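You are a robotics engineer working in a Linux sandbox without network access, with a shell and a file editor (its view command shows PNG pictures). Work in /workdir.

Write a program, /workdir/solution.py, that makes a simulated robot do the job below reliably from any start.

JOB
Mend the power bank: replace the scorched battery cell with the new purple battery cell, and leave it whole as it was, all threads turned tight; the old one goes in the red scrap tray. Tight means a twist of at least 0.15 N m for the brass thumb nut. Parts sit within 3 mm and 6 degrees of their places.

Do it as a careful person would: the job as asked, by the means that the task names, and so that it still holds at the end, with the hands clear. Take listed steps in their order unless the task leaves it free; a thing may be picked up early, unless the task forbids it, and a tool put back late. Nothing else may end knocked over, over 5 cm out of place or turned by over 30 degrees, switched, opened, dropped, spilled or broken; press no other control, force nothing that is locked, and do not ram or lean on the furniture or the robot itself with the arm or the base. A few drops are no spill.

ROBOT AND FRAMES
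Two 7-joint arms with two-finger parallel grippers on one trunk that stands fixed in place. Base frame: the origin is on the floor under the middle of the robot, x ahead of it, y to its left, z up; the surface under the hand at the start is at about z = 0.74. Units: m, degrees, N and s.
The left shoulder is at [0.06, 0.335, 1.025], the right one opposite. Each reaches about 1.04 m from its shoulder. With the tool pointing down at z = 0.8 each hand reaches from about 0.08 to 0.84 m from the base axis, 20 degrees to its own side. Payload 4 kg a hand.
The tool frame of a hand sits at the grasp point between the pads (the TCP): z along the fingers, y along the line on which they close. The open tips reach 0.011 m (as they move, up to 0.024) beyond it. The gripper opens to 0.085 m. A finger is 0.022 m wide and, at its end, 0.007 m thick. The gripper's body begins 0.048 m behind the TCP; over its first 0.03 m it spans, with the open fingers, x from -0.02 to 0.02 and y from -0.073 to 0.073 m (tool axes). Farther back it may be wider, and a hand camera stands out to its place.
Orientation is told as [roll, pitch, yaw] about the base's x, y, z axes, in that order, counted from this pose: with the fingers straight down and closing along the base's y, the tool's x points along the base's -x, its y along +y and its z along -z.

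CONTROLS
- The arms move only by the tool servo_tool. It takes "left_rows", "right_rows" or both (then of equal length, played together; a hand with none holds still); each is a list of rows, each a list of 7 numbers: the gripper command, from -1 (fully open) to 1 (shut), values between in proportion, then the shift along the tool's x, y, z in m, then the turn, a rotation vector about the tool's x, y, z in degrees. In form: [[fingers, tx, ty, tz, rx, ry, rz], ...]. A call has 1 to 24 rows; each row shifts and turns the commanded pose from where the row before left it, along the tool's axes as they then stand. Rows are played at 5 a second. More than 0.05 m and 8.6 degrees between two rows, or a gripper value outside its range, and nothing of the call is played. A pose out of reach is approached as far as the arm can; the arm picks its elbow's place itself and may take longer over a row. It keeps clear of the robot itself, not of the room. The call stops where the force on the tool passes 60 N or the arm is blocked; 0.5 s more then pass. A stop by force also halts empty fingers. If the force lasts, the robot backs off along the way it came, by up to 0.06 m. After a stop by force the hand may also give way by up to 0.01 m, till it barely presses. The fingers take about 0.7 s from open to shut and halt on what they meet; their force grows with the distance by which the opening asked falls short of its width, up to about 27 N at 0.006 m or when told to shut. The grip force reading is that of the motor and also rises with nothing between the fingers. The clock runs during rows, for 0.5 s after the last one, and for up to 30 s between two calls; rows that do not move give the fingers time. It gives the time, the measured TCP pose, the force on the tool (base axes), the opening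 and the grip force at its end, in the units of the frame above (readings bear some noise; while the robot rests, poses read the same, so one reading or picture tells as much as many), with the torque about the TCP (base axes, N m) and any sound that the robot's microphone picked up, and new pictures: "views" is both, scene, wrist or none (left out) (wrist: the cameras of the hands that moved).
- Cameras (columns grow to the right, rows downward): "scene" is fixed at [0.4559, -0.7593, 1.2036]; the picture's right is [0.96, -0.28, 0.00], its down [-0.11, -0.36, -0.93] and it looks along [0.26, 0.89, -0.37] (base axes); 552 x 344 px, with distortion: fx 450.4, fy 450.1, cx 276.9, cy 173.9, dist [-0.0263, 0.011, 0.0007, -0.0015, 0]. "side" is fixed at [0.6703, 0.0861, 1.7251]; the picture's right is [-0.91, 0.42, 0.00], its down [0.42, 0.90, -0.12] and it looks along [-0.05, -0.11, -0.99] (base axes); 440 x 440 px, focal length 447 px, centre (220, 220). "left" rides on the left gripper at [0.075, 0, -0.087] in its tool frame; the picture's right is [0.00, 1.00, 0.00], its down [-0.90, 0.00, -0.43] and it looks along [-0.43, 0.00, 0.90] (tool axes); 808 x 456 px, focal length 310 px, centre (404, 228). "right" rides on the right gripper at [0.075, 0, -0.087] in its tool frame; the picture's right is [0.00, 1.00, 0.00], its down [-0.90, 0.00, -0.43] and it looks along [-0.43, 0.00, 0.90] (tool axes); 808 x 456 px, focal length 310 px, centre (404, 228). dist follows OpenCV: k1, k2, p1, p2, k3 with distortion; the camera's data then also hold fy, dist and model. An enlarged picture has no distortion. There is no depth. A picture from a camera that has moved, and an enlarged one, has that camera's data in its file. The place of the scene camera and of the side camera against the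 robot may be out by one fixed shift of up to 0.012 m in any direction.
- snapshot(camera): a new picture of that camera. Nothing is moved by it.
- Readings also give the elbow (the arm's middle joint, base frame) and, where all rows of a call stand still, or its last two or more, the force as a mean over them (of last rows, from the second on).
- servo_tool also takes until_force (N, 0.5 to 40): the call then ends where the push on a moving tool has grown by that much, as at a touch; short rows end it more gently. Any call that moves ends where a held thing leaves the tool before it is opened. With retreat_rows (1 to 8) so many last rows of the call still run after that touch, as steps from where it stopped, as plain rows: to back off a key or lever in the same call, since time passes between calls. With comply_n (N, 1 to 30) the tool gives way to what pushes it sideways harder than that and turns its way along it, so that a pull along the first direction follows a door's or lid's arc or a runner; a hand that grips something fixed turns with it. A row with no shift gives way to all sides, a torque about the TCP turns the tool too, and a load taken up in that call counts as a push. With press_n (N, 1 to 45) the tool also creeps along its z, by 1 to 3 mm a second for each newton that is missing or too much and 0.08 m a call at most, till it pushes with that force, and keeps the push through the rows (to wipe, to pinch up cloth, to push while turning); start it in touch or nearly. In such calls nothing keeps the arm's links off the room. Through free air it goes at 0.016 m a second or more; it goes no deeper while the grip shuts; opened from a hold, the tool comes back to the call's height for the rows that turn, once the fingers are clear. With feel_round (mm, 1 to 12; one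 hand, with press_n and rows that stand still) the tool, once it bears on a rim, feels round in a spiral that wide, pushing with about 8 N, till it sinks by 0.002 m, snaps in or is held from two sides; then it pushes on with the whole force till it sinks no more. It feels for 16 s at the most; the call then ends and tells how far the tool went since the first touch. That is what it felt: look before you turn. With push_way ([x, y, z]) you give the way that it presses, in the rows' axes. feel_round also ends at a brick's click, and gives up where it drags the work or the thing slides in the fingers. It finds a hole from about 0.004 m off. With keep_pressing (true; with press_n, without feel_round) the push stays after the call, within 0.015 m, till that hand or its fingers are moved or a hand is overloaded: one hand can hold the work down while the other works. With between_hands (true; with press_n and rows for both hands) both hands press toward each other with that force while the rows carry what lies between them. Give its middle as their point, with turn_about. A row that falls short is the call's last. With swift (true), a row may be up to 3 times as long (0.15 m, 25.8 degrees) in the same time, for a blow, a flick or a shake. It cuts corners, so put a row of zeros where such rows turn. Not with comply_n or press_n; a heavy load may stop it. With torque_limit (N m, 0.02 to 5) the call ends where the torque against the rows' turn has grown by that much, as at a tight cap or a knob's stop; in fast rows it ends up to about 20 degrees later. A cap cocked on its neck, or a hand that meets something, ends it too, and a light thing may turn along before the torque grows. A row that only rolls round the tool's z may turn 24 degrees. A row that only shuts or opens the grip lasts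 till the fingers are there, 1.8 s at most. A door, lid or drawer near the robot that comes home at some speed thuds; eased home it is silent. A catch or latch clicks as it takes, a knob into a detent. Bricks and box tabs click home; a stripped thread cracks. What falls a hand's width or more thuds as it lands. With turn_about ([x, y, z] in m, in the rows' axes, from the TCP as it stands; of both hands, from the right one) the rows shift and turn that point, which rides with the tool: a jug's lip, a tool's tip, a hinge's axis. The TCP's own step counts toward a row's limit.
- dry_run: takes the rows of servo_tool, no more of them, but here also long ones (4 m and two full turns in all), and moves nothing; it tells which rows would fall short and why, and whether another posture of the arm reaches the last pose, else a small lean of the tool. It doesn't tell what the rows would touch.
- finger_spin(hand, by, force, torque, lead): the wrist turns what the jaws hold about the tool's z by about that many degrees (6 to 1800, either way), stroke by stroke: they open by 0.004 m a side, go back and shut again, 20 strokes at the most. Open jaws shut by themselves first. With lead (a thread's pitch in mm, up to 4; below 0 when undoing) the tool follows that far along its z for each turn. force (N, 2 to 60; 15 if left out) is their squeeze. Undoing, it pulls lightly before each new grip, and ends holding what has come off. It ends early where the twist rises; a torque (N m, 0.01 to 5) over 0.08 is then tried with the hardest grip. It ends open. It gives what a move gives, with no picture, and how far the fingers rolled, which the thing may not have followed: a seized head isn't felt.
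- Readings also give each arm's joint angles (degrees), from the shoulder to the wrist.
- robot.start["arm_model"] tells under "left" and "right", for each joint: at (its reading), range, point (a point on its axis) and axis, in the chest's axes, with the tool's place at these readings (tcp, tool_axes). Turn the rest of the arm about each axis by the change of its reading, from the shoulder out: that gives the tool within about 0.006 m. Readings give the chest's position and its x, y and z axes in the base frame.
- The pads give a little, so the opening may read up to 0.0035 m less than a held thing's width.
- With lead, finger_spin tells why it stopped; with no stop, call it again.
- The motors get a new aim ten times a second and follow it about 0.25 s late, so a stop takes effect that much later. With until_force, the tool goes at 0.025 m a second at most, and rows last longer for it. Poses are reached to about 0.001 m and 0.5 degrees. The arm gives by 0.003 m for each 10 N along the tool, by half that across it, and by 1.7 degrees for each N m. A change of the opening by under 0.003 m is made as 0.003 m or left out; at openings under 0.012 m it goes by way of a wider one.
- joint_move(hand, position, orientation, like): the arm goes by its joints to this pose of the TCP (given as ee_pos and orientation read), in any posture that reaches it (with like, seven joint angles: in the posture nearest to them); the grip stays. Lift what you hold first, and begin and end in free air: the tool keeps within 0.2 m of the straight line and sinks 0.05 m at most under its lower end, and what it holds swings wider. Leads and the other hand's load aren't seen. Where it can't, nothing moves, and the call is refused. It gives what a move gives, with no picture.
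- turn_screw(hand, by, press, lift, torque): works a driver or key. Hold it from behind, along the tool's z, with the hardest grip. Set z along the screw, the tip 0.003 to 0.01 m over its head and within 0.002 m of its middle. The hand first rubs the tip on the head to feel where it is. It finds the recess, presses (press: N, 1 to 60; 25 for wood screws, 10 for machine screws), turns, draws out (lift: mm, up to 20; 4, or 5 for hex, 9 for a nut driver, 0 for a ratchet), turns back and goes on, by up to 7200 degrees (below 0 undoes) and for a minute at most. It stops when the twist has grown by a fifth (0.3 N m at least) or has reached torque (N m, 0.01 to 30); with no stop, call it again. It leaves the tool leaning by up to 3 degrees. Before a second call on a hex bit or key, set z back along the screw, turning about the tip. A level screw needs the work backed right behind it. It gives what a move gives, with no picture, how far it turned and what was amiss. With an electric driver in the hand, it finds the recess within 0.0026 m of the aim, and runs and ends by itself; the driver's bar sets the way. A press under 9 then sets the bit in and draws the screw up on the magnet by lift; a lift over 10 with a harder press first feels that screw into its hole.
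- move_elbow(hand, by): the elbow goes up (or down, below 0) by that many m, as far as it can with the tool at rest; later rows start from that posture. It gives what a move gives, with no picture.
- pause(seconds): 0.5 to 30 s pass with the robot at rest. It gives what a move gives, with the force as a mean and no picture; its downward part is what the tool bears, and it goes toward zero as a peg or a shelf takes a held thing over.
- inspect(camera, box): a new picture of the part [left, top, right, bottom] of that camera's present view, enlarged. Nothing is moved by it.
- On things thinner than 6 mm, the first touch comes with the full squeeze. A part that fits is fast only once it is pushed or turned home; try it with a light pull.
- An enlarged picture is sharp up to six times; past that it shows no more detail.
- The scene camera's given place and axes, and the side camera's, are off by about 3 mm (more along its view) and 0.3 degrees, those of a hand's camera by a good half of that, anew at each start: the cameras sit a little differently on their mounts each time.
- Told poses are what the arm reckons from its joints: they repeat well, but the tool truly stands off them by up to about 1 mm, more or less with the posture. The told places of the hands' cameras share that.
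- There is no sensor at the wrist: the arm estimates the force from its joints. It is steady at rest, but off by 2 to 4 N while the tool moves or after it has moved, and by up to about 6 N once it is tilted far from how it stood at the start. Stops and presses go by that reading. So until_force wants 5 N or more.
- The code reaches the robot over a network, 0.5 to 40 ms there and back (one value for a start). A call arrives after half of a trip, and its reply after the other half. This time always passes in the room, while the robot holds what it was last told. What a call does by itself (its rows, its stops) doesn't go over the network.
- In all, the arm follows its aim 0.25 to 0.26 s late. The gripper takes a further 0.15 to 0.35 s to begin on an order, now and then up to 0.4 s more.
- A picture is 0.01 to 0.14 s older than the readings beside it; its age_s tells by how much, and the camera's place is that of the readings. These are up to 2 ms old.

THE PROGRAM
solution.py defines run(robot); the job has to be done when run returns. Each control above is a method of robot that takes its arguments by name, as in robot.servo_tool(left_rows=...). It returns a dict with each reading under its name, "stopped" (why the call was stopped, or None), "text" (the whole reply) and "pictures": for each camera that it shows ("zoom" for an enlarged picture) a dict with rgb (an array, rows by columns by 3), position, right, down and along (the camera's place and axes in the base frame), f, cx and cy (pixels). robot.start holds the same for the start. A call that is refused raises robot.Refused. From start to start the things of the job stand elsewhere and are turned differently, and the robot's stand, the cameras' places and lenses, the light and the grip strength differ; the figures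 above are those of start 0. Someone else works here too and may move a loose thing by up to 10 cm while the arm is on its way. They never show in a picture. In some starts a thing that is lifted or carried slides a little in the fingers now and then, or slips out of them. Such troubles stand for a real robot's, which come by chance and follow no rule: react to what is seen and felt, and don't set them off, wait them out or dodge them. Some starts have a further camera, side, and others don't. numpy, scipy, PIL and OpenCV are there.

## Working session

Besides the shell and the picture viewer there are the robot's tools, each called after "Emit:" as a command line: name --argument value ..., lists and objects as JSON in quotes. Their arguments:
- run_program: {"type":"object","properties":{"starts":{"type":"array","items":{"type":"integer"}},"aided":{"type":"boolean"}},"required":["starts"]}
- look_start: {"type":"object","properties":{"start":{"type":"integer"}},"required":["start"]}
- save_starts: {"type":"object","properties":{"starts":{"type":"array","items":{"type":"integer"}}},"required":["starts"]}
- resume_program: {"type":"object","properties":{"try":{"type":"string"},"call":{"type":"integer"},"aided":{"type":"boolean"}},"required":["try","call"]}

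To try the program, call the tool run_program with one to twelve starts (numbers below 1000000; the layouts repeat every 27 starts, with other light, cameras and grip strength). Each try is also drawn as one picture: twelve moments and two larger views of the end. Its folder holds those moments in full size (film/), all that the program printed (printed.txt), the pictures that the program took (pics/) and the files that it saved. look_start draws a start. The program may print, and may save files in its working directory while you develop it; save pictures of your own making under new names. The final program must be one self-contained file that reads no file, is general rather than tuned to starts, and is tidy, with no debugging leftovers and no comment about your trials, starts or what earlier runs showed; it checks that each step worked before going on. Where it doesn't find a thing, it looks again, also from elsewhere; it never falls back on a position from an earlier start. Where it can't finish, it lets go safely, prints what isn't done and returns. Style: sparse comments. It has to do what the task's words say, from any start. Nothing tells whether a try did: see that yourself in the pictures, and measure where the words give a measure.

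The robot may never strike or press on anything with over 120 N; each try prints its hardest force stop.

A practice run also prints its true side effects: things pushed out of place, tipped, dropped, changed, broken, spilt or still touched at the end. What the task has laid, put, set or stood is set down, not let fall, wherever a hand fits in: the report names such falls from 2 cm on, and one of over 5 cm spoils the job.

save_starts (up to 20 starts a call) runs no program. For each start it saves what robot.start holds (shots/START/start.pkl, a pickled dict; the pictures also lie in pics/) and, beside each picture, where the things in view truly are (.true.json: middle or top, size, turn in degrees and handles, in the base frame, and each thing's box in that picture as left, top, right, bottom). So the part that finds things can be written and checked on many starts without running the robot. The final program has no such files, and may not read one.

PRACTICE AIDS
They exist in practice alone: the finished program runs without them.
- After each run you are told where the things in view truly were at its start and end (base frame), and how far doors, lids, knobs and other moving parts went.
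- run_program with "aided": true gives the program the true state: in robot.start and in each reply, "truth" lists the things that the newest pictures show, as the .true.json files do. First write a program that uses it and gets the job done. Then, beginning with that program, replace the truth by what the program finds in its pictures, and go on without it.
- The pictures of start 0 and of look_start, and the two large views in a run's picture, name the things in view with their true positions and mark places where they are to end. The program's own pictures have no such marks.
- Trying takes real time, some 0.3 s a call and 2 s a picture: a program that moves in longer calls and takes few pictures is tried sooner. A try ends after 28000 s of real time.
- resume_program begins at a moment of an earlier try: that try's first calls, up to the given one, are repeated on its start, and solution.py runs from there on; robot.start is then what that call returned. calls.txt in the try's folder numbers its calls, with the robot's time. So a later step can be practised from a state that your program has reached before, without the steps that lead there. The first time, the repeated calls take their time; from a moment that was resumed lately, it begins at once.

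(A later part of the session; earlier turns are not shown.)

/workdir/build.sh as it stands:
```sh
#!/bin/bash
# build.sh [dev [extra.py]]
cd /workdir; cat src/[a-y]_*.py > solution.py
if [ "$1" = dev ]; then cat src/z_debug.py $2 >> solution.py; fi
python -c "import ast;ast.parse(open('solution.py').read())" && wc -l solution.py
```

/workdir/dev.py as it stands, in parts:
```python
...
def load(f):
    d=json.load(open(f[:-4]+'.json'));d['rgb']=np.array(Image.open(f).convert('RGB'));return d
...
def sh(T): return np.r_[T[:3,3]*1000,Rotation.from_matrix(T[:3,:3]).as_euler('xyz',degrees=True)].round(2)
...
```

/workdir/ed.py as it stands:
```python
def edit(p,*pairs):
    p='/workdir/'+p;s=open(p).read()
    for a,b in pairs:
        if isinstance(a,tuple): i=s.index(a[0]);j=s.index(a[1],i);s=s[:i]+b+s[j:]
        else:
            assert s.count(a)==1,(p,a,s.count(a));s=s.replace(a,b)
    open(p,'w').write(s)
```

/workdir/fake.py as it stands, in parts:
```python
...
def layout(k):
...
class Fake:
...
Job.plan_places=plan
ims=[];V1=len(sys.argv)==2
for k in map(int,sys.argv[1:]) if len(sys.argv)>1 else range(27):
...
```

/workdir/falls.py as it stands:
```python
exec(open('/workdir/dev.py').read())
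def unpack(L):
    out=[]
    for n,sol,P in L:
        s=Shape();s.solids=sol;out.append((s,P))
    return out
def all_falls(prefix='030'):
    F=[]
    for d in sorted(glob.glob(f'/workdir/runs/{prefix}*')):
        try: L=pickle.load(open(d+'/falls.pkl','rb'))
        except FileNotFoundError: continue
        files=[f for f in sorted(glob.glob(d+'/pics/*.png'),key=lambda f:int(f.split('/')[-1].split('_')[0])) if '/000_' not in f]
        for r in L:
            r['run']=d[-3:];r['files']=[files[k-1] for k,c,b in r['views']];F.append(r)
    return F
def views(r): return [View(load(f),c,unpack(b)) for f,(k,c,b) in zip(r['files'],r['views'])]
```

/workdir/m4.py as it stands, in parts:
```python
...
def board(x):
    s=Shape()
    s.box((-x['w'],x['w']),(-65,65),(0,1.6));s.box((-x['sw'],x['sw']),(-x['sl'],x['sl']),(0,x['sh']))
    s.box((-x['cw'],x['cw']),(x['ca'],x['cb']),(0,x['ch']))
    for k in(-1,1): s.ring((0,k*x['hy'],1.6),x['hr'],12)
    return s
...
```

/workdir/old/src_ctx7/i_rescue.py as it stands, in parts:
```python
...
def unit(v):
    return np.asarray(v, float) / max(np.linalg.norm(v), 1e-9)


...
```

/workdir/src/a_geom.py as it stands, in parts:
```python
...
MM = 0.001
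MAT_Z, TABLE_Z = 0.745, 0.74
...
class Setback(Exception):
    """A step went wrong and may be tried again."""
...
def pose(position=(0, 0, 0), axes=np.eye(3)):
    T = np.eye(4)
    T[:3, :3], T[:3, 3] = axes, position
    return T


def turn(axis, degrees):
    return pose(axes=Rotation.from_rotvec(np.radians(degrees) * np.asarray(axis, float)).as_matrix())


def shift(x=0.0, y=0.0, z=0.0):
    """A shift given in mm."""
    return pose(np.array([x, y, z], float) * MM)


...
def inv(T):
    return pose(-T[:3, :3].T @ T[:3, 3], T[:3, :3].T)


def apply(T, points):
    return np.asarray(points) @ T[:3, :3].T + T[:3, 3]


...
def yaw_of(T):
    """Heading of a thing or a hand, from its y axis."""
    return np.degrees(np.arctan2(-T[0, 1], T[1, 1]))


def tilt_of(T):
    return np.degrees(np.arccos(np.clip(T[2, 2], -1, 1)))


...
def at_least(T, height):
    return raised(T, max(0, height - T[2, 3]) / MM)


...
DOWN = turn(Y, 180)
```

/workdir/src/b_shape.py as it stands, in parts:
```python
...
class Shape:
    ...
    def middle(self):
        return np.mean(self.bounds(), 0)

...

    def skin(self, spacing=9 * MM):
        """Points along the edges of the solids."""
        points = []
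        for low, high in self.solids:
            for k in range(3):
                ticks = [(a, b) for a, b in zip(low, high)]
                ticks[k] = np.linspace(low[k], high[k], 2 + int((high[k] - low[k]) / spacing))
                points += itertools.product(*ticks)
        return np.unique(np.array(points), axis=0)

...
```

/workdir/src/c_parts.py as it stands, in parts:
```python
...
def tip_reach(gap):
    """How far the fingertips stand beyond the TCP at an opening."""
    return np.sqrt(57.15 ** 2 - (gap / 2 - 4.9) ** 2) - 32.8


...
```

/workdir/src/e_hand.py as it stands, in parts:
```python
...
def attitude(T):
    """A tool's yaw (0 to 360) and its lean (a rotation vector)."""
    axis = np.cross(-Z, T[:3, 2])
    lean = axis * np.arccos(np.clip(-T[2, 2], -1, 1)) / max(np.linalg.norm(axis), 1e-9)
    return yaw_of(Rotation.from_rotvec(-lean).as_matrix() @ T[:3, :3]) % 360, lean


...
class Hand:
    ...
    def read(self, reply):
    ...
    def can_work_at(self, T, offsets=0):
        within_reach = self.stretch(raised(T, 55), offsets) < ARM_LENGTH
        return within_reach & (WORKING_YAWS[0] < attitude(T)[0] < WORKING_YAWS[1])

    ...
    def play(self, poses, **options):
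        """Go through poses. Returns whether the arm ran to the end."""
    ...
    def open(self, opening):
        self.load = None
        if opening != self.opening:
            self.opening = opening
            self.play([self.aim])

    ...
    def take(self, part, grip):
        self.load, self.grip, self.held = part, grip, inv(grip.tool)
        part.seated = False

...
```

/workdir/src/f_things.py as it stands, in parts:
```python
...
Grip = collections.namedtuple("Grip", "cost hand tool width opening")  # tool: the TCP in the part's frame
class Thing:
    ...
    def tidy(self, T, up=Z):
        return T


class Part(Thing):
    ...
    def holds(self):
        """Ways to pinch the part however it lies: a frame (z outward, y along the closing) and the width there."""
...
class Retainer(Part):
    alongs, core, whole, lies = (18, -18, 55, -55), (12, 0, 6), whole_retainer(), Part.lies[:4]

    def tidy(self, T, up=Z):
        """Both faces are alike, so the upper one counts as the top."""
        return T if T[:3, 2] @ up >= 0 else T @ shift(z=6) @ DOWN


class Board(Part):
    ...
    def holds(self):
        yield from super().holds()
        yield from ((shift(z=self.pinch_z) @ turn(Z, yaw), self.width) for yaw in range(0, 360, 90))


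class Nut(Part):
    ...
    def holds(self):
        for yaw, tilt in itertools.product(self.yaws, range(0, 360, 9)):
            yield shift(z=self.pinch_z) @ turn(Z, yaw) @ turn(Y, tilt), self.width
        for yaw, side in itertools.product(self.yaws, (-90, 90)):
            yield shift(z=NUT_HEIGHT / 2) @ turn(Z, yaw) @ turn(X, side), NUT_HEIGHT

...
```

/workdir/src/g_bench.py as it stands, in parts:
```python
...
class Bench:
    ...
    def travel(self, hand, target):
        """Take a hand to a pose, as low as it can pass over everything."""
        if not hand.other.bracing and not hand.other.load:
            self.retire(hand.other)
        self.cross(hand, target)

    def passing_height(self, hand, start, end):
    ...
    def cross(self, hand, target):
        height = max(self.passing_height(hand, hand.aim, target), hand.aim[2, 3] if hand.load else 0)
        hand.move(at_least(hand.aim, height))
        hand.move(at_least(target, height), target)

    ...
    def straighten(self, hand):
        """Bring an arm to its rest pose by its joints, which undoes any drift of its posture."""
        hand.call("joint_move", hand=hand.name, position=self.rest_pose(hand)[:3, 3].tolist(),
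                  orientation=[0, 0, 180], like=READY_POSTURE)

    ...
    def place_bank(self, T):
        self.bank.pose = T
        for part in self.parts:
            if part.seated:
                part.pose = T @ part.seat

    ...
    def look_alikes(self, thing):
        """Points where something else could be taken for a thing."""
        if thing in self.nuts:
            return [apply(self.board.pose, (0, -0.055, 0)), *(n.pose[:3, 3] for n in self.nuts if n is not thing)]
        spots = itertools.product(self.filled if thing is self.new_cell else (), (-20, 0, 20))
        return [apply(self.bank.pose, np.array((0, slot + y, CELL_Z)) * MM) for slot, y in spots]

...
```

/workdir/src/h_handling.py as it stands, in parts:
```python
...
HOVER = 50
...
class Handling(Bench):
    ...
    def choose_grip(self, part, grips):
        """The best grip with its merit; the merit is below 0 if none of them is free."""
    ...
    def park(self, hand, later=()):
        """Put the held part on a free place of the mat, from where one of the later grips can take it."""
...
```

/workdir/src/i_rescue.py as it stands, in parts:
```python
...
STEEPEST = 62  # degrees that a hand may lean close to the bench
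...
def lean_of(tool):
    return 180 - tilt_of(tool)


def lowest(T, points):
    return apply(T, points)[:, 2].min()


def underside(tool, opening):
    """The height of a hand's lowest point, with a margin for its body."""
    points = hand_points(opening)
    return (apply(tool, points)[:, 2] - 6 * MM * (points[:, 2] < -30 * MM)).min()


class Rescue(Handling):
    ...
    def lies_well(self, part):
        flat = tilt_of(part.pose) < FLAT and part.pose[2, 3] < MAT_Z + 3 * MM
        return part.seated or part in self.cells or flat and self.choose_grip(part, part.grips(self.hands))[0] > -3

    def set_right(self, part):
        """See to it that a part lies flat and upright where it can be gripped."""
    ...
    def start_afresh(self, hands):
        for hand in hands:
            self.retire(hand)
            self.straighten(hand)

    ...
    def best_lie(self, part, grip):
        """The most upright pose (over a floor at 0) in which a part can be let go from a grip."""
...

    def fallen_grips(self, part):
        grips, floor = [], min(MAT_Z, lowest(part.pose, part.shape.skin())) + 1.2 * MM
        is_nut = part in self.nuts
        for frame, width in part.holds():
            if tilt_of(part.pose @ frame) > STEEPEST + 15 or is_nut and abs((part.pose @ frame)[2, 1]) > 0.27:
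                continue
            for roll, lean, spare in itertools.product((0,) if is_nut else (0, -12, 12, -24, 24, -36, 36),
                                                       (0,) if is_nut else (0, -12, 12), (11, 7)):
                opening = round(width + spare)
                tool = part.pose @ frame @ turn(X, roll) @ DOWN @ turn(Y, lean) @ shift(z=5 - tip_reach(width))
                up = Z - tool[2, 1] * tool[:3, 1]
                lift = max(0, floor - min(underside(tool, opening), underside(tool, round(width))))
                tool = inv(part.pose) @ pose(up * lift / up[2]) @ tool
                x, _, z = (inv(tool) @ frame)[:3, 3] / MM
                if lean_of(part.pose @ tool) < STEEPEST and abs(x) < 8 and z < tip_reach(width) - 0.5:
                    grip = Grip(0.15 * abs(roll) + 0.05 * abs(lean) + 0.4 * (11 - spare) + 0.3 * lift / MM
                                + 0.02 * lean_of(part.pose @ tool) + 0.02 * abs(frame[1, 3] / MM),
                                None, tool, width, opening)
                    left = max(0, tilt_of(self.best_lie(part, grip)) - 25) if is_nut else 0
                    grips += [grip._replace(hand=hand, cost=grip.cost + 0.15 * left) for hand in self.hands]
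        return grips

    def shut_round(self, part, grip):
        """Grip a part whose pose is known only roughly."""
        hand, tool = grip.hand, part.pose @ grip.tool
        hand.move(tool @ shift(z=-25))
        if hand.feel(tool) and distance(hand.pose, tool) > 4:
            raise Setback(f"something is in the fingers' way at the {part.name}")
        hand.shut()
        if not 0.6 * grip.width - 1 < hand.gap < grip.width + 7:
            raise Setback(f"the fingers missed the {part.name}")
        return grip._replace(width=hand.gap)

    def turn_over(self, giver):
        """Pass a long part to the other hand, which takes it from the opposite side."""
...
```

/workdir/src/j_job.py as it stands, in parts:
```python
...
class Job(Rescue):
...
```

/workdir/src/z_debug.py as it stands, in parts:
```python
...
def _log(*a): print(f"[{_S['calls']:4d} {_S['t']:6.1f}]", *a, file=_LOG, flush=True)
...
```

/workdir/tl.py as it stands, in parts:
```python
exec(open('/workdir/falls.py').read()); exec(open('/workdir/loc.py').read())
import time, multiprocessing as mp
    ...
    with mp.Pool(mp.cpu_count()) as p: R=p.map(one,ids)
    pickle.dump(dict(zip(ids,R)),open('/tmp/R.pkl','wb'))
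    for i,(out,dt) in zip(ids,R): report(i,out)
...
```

```bash
cd /workdir && cat > /tmp/e.py <<'E'
from ed import edit
edit('src/e_hand.py',('''    axis = np.cross(-Z, T[:3, 2])
    lean = axis * np.arccos(np.clip(-T[2, 2], -1, 1)) / max(np.linalg.norm(axis), 1e-9)
''','''    lean = unit(np.cross(-Z, T[:3, 2]) + 1e-8 * T[:3, 1]) * np.arccos(np.clip(-T[2, 2], -1, 1))
'''))
edit('src/g_bench.py',('''[apply(self.board.pose, (0, -0.055, 0)), *(n.pose[:3, 3] for n in self.nuts if n is not thing)]''','''[nut.pose[:3, 3] for nut in self.nuts if nut is not thing]'''))
edit('src/f_things.py',('''        for yaw, tilt in itertools.product(self.yaws, range(0, 360, 9)):
            yield shift(z=self.pinch_z) @ turn(Z, yaw) @ turn(Y, tilt), self.width
''','''        for yaw, tilt, aside in itertools.product(self.yaws, range(0, 360, 9), (0, -4, 4)):
            yield shift(z=self.pinch_z) @ turn(Z, yaw) @ turn(Y, tilt) @ shift(x=aside), self.width
'''))
edit('src/i_rescue.py',
(('    def fallen_grips(self, part):','    def shut_round'),'''    def fallen_grips(self, part):
        """Grips that keep off the bench, however the part lies."""
        grips, floor = [], min(MAT_Z, lowest(part.pose, part.shape.skin())) + 1.2 * MM
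        is_nut = part in self.nuts
        slants = [(0, 0)] if is_nut else list(itertools.product(range(-36, 37, 12), (0, -12, 12)))
        for frame, width in part.holds():
            if tilt_of(part.pose @ frame) > STEEPEST + 15 or is_nut and abs((part.pose @ frame)[2, 1]) > 0.27:
                continue
            for (roll, lean), spare in itertools.product(slants, (11, 7)):
                opening = round(width + spare)
                tool = part.pose @ frame @ turn(X, roll) @ DOWN @ turn(Y, lean) @ shift(z=5 - tip_reach(width))
                up = Z - tool[2, 1] * tool[:3, 1]
                lift = max(0, floor - min(underside(tool, opening), underside(tool, round(width))))
                tool = inv(part.pose) @ pose(up * lift / up[2]) @ tool
                x, _, z = apply(inv(tool), part.pinch_z * MM * Z if is_nut else frame[:3, 3]) / MM
                if lean_of(part.pose @ tool) < STEEPEST and abs(x) < 8 and z < tip_reach(width) - 0.5:
                    grip = Grip(0.15 * abs(roll) + 0.05 * abs(lean) + 0.4 * (11 - spare) + 0.3 * lift / MM
                                + 0.2 * abs(x) + 0.02 * lean_of(part.pose @ tool) + 0.02 * abs(frame[1, 3] / MM),
                                None, tool, width, opening)
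                    left = max(0, tilt_of(self.best_lie(part, grip)) - 25) if is_nut else 0
                    grips += [grip._replace(hand=hand, cost=grip.cost + 0.15 * left) for hand in self.hands]
        return grips

'''))
edit('src/b_shape.py',('''    def skin(self, spacing=9 * MM):''','''    @functools.lru_cache(200)
    def skin(self, spacing=9 * MM):'''))
E
python /tmp/e.py
cat > x_slip.py <<'E'


# ================================================================ SLIP HARNESS (whole job with drops)
_H = dict(rng=None, busy=0, plan={})
def _truth_of(part):
    ts = [t for t in _S["truth"] if t["name"] == _KEY[part.name]]
    c = apply(part.pose, part.shape.middle())
    return min(ts, key=lambda t: np.linalg.norm(t["centre"] - c), default=None), c
def _drop(job, hand, mode):
    part, rng = hand.load, _H["rng"]; _H["busy"] += 1
    try:
        small = part.span < 80
        flip = np.eye(4)
        if mode == "over":
            T = hand.aim
            job.park(hand)
            grip = job.choose_grip(part, [g for g in job.fallen_grips(part) if abs(g.tool[1, 3]) > 0.015])[1]
            job.start_afresh(job.hands)
            hand = grip.hand; hand.open(grip.opening)
            job.travel(hand, part.pose @ grip.tool @ shift(z=-HOVER))
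            hand.take(part, job.shut_round(part, grip))
            hand = job.turn_over(hand)
            flip = shift(z=part.core[1] + part.core[2]) @ turn(Y, 180)
            hand.take(part, hand.grip._replace(tool=inv(flip) @ hand.grip.tool)); part.pose = hand.pose @ hand.held
        B = job.bank.pose; now = inv(B) @ part.pose
        x = rng.choice((-1, 1)) * (rng.uniform(18, 40) if part is job.cover else rng.uniform(10, 34))
        y = np.clip(now[1, 3] / MM, -115, 115) * rng.uniform(0.6, 1.1) + rng.uniform(-15, 15) if small else rng.uniform(-40, 40)
        yaw = rng.uniform(-10, 10) + (yaw_of(now) if small else 180 * round(yaw_of(now) / 180))
        tool = B @ shift(x, y) @ turn(Z, yaw) @ inv(hand.held)
        if mode == "tilt":
            axis = (np.cos(a := rng.uniform(0, 6.28)) * X + np.sin(a) * Y) if small else Y * np.sign(x)
            tool = pose(tool[:3, 3], turn(axis, rng.uniform(12, 30))[:3, :3] @ tool[:3, :3])
        tool = at_least(tool, job.passing_height(hand, tool, tool) + rng.uniform(0, 0.008))
        if not hand.can_work_at(tool): tool = hand.aim
        job.travel(hand, tool)
        hand.open(min(85, hand.grip.opening + 14)); part.astray = True; part.pose = part.pose @ inv(flip)
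        hand.play([hand.aim] * 5)
        _log("DROP", part.name, mode, _sh(inv(B) @ part.pose))
    finally: _H["busy"] -= 1
    raise Setback(f"harness dropped the {part.name} ({mode})")
def _inject(name, phase):
    f = getattr(Job, name)
    def g(self, hand, *a, **k):
        mode = None if _H["busy"] else _H["plan"].pop((hand.load, phase), None)
        if mode: _drop(self, hand, mode)
        return f(self, hand, *a, **k)
    setattr(Job, name, g)
_inject("set_down", "off"); _inject("check_hold", "on")
_rec0, _loc0 = Job.recover, Job.locate
def _rec(self):
    _H["busy"] += 1
    try: _rec0(self)
    finally: _H["busy"] -= 1
def _loc(self, part):
    ok = _loc0(self, part); t, c = _truth_of(part)
    _log("LOCATED", part.name, ok, "seated" * part.seated, _sh(inv(self.bank.pose) @ part.pose), f"tilt {tilt_of(part.pose):.0f}", t and f"true {t.get('tilt')} err {np.linalg.norm(c - t['centre']) * 1000:.0f}")
    return ok
Job.recover, Job.locate = _rec, _loc
_judge0 = Job.judge
def _judge(self, part, T, views):
    r = _judge0(self, part, T, views); _log("   judge", [v.index for v in views], _sh(r[0]), f"{r[1]:.2f} {r[2]:.2f}"); return r
Job.judge = _judge
_init1 = Job.__init__
def _init2(self, robot):
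    _init1(self, robot)
    rng = _H["rng"] = np.random.default_rng(int(abs(sum(robot.start["left_ee_pos"]) + 7 * sum(robot.start["right_ee_pos"])) * 1e5))
    for part in self.parts:
        if rng.uniform() < (0.4 if part in self.cells else 0.7):
            phase = "off" if part is self.old_cell else "on" if part is self.new_cell else rng.choice(("off", "off", "on"))
            modes = ("level", "tilt", "over") if part in (self.board, self.cover) else ("level", "tilt")
            _H["plan"][part, str(phase)] = str(rng.choice(modes))
    _log("PLAN", [(p.name, ph, m) for (p, ph), m in _H["plan"].items()])
Job.__init__ = _init2
E
cat > /tmp/f3.py <<'E'
src=open('/workdir/fake.py').read()
exec(src[:src.index('ims=[];V1')])
ims=[];V1=True
R=pickle.load(open('/tmp/R.pkl','rb'))
exec(open('/workdir/falls.py').read().split('\n',1)[1]);F=all_falls()
for i in map(int,sys.argv[1:]):
    r=F[i];SL=0;P=layout(0);robot=Fake(0);robot.widths={};job=Job(robot);npic=0
    for h in job.hands: job.straighten(h)
    job.mat.pose=r['mat'];job.place_bank(r['bank']);nuts=list(job.nuts)
    by={t.name:t for t in (job.bank,job.tray,job.cradle,*job.parts)}
    part=nuts.pop() if r['name']=='nut' else by[r['name']]
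    for n,T,s in r['things']:
        t=nuts.pop() if n=='nut' else by[n];t.pose,t.seated=T,s
    t=r['truth'];c=[o for o in R[i][0] if abs(tilt_of(o[1])-t['tilt'])<12 or r['name']=='retainer']
    part.pose=part.tidy(max(c,key=lambda o:o[0])[1]);part.seated=False
    print(i,part.name,t['tilt'],sh(inv(job.bank.pose)@part.pose),'well',job.lies_well(part))
    n=[0]
    def retrieve(p):
        print('   laid',sh(inv(job.bank.pose)@p.pose),'tilt',round(tilt_of(p.pose)));raise Setback('end')
    job.retrieve=retrieve;t0=time.time();sr=job.shut_round
    def shut(p,g): robot.widths[g.hand.name]=g.width;return sr(p,g)
    job.shut_round=shut
    try: job.set_right(part)
    except (Setback,Failed) as e: print('  ',e,round(time.time()-t0))
E
export OMP_NUM_THREADS=1; (python /tmp/f3.py 2 3 4 5 6 7 8 9 10 11 12 > /tmp/o1 2>&1 &  python /tmp/f3.py 14 16 18 22 23 27 28 30 32 36 > /tmp/o2 2>&1; wait); cat /tmp/o1 /tmp/o2 | grep -v '^   grip.*s$XX' | cut -c1-150
```

```text
   grip cover 5.4 left cost 0.0 yaw/lean 262 [-0.016  0.529 -0.   ] 51 0.0s
2 cover 0 [66.19 37.72 -1.12 -0.09  0.52 -8.28] well True
   grip cover 5.4 left cost 0.0 yaw/lean 262 [-0.016  0.529 -0.   ] 51 0.0s
3 nut 180 [  57.67  -94.27   12.73  179.78    0.7  -149.47] well False
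   grip nut 6.5 right cost 14.8 yaw/lean 181 [ 0.544 -0.494 -0.   ] 35 0.6s
   laid [ -24.28 -168.6    17.01 -139.11   48.59  -55.88] tilt 120
   end 1
4 nut 180 [ -60.86  129.4    12.86 -179.38    0.07   71.68] well False
   grip nut 7.5 left cost 11.8 yaw/lean 282 [-43.857  -8.886  -0.   ] 35 0.0s
   laid [-60.92 128.65  14.13 -64.35 -57.36 -97.17] tilt 76
   end 1
5 board 180 [-52.72 221.86   5.83 179.61  -0.42 -90.05] well False
   grip board 7.5 left cost 0.7 yaw/lean 180 [-0.422  0.388  0.   ] 41 0.0s
   OUT OF REACH right [ 729.01  -70.11  880.   -180.      0.    -89.81] 0.738
   OUT OF REACH right [ 729.01  -70.11  871.08 -180.      0.    -89.81] 0.736
   laid [74.76 -0.47  2.93  0.    0.   -0.07] tilt 0
   end 0
   grip retainer -55.4 right cost 0.0 yaw/lean 271 [-0.614 -0.561  0.   ] 35 0.1s
6 retainer 0 [-34.39  34.87  -0.14  -0.62  -0.55   0.68] well False
   grip retainer -55.4 right cost 0.0 yaw/lean 271 [-0.614 -0.561  0.   ] 35 0.1s
   grip retainer -11.8 left cost 3.5 yaw/lean 91 [-0.614 -0.561 -0.   ] 31 0.5s
   grip retainer 4.6 right cost 0.0 yaw/lean 90 [-0. -0.  0.] 0 0.7s
   laid [-34.39  34.87  -0.14  -0.62  -0.55   0.68] tilt 1
   end 2
7 cover 170 [  15.88   -9.98   63.08  171.2     4.18 -166.46] well False
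   grip cover 7.4 right cost 0.8 yaw/lean 104 [ 9.546 -1.892 -0.   ] 51 0.1s
   laid [-84.4  -64.21  -0.     0.     0.   179.75] tilt 0
   end 1
8 nut 180 [ -56.2  -119.76   13.29 -179.18   -0.02 -143.55] well False
   grip nut 7.3 right cost 13.3 yaw/lean 67 [ 40.636 -18.321  -0.   ] 31 0.2s
   laid [ -63.07 -121.14   14.3   -64.35  -57.36  -51.99] tilt 77
   end 1
9 nut 180 [  37.73  100.34   13.41 -179.76    0.29  107.21] well False
   grip nut -5.4 left cost 14.6 yaw/lean 167 [1.636 8.923 0.   ] 35 1.8s
   grip nut 6.8 left cost 0.8 yaw/lean 180 [ -0. -15.  -0.] 0 0.4s
   laid [  37.73  100.34   13.41 -179.76    0.29  107.21] tilt 180
   end 3
   no grip retainer
10 retainer 177 [ 64.34  12.92   2.15  -1.37   2.97 -19.86] well False
   no grip retainer
   grip retainer 5.4 right cost 2.0 yaw/lean 250 [11.005 -0.829 -0.   ] 35 0.2s
   laid [79.94 -0.39  0.61  0.   -0.   -0.11] tilt 0
   end 0
11 nut 90 [ -26.61 -134.31   11.78  -93.8   -85.84  106.37] well False
   grip nut 7.5 right cost 1.2 yaw/lean 193 [  0.05  -18.727   0.   ] 35 0.1s
   laid [ -82.45 -136.1     7.41    0.    -24.    -90.03] tilt 24
   end 0
12 nut 180 [  0.8  178.24  12.92 179.53   1.32 144.48] well False
   grip nut 6.6 left cost 11.8 yaw/lean 234 [-36.912  24.933   0.   ] 35 0.1s
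   laid [  1.57 176.05  14.13  76.5   -0.    -0.21] tilt 76
   end 1
14 retainer 10 [-28.19   9.31  18.04  10.76   0.17 -12.68] well False
   grip retainer 7.0 left cost 1.7 yaw/lean 77 [-1.171  0.43   0.   ] 35 0.5s
   laid [-63.01 168.12   2.99  -0.     0.    -0.23] tilt 0
   end 1
16 nut 56 [ 24.31 -84.26   8.06  29.37  49.43  49.55] well False
   grip nut -5.4 right cost 0.9 yaw/lean 189 [-6.066  0.33   0.   ] 35 0.6s
   grip nut 2.3 right cost 0.8 yaw/lean 180 [ -0. -15.  -0.] 0 0.5s
   laid [ 24.31 -84.26   8.06  29.37  49.43  49.55] tilt 55
   end 1
   grip retainer -9.6 right cost 0.0 yaw/lean 274 [ 0.427 -1.27   0.   ] 35 0.1s
18 retainer 180 [38.66 40.14  0.27  0.34 -1.3   3.58] well False
   grip retainer -9.6 right cost 0.0 yaw/lean 274 [ 0.427 -1.27   0.   ] 35 0.1s
   grip retainer -12.9 right cost 1.2 yaw/lean 94 [ 0.427 -1.27  -0.   ] 35 0.3s
   grip retainer 6.8 left cost 0.0 yaw/lean 90 [-0.  0.  0.] 0 0.4s
   laid [38.66 40.14  0.27  0.34 -1.3   3.58] tilt 1
   end 1
22 nut 90 [27.27 77.56 11.66 47.86 89.43 32.49] well False
   grip nut 1.0 left cost 1.6 yaw/lean 165 [ 0.309 -0.477 -0.   ] 35 0.4s
   laid [-63.04  80.17   2.5    0.    30.    -0.26] tilt 30
   end 1
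23 nut 23 [  -7.38 -127.49   41.8    11.11  -22.15   14.35] well False
   grip nut 7.4 right cost 0.2 yaw/lean 198 [11.181 -1.024 -0.   ] 35 0.2s
   laid [ -63.69 -128.91   -0.      0.      0.     -0.05] tilt 0
   end 1
27 cover 0 [-78.25  81.85   4.63   0.17  -0.05  -2.07] well False
   grip cover 7.4 left cost 0.6 yaw/lean 89 [ 0.17  -0.052 -0.   ] 51 0.0s
   laid [-77.65  81.13  -0.     0.    -0.    -1.49] tilt 0
   end 0
28 nut 0 [ -18.58 -100.32   39.33    0.24   -0.62   -3.89] well False
   grip nut 4.1 left cost 0.0 yaw/lean 116 [ 0.194 -0.631 -0.   ] 35 5.0s
   laid [-75.98 -96.47   0.     0.     0.     0.12] tilt 0
   end 5
30 nut 90 [ -27.93  144.17   12.53 -100.16  -85.76   34.72] well False
   grip nut 2.9 left cost 1.6 yaw/lean 295 [-2.443  3.461 -0.   ] 35 0.6s
   laid [ -63.29  145.21    7.66    0.    -30.   -135.44] tilt 30
   end 1
   grip cover -5.0 left cost 0.0 yaw/lean 273 [ 0.229  0.718 -0.   ] 51 0.1s
32 cover 0 [52.36 24.66 -0.58  0.26  0.71  2.39] well False
   grip cover -5.0 left cost 0.0 yaw/lean 273 [ 0.229  0.718 -0.   ] 51 0.1s
   grip cover 1.4 left cost 3.0 yaw/lean 93 [0.229 0.718 0.   ] 47 1.6s
   laid [72.79  7.86  0.   -0.    0.   -0.4 ] tilt 0
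   end 2
36 cover 180 [ 72.33  39.45  35.31 179.92  -0.61  -0.35] well False
   grip cover 7.4 left cost 0.6 yaw/lean 90 [-0.082 -0.614 -0.   ] 51 0.0s
   laid [ -72.42 -119.67   -0.      0.      0.    179.85] tilt 0
   end 0
```

```bash
cd /workdir && cat > /tmp/e.py <<'E'
from ed import edit
edit('src/g_bench.py',('''hand.aim[2, 3] if hand.load else 0)''','''min(hand.aim[2, 3], 0.85) if hand.load else 0)'''))
E
python /tmp/e.py; export OMP_NUM_THREADS=1; timeout 500 python fake.py 0 7 14 2>&1 | tail -20; ./build.sh dev x_slip.py
```

```text
layout 0
   plan 2.5s 5
   grip new cell -41.1 right cost 2.4 yaw/lean 235 [ 19.66  -13.766   0.   ] 28 0.0s
   grip new cell 7.3 right cost 5.0 yaw/lean 238 [ 12.809 -23.893   0.   ] 28 0.3s
   grip new cell 7.4 right cost 0.0 yaw/lean 180 [-0. -0.  0.] 28 0.0s
   grip new cell 7.4 right cost 0.0 yaw/lean 180 [-0. -0.  0.] 28 0.0s
   time 874 pics 76 max stretch 0.728
layout 7
   plan 3.3s 5
   grip new cell -12.9 right cost 0.0 yaw/lean 187 [ 0. -0.  0.] 28 0.1s
   grip new cell 7.4 right cost 2.0 yaw/lean 97 [-0. -0.  0.] 76 0.1s
   grip new cell 7.5 right cost 0.0 yaw/lean 225 [ 0. -0.  0.] 28 0.0s
   grip new cell 7.5 right cost 0.0 yaw/lean 225 [ 0. -0.  0.] 28 0.0s
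   time 879 pics 76 max stretch 0.706
layout 14
   plan 3.4s 5
   grip new cell 5.4 right cost 2.4 yaw/lean 240 [ 20.785 -12.      0.   ] 28 0.1s
   grip new cell 5.4 right cost 2.4 yaw/lean 240 [ 20.785 -12.      0.   ] 28 0.1s
   grip new cell 5.4 right cost 2.4 yaw/lean 240 [ 20.785 -12.      0.   ] 28 0.0s
   time 862 pics 74 max stretch 0.658
2246 solution.py
```

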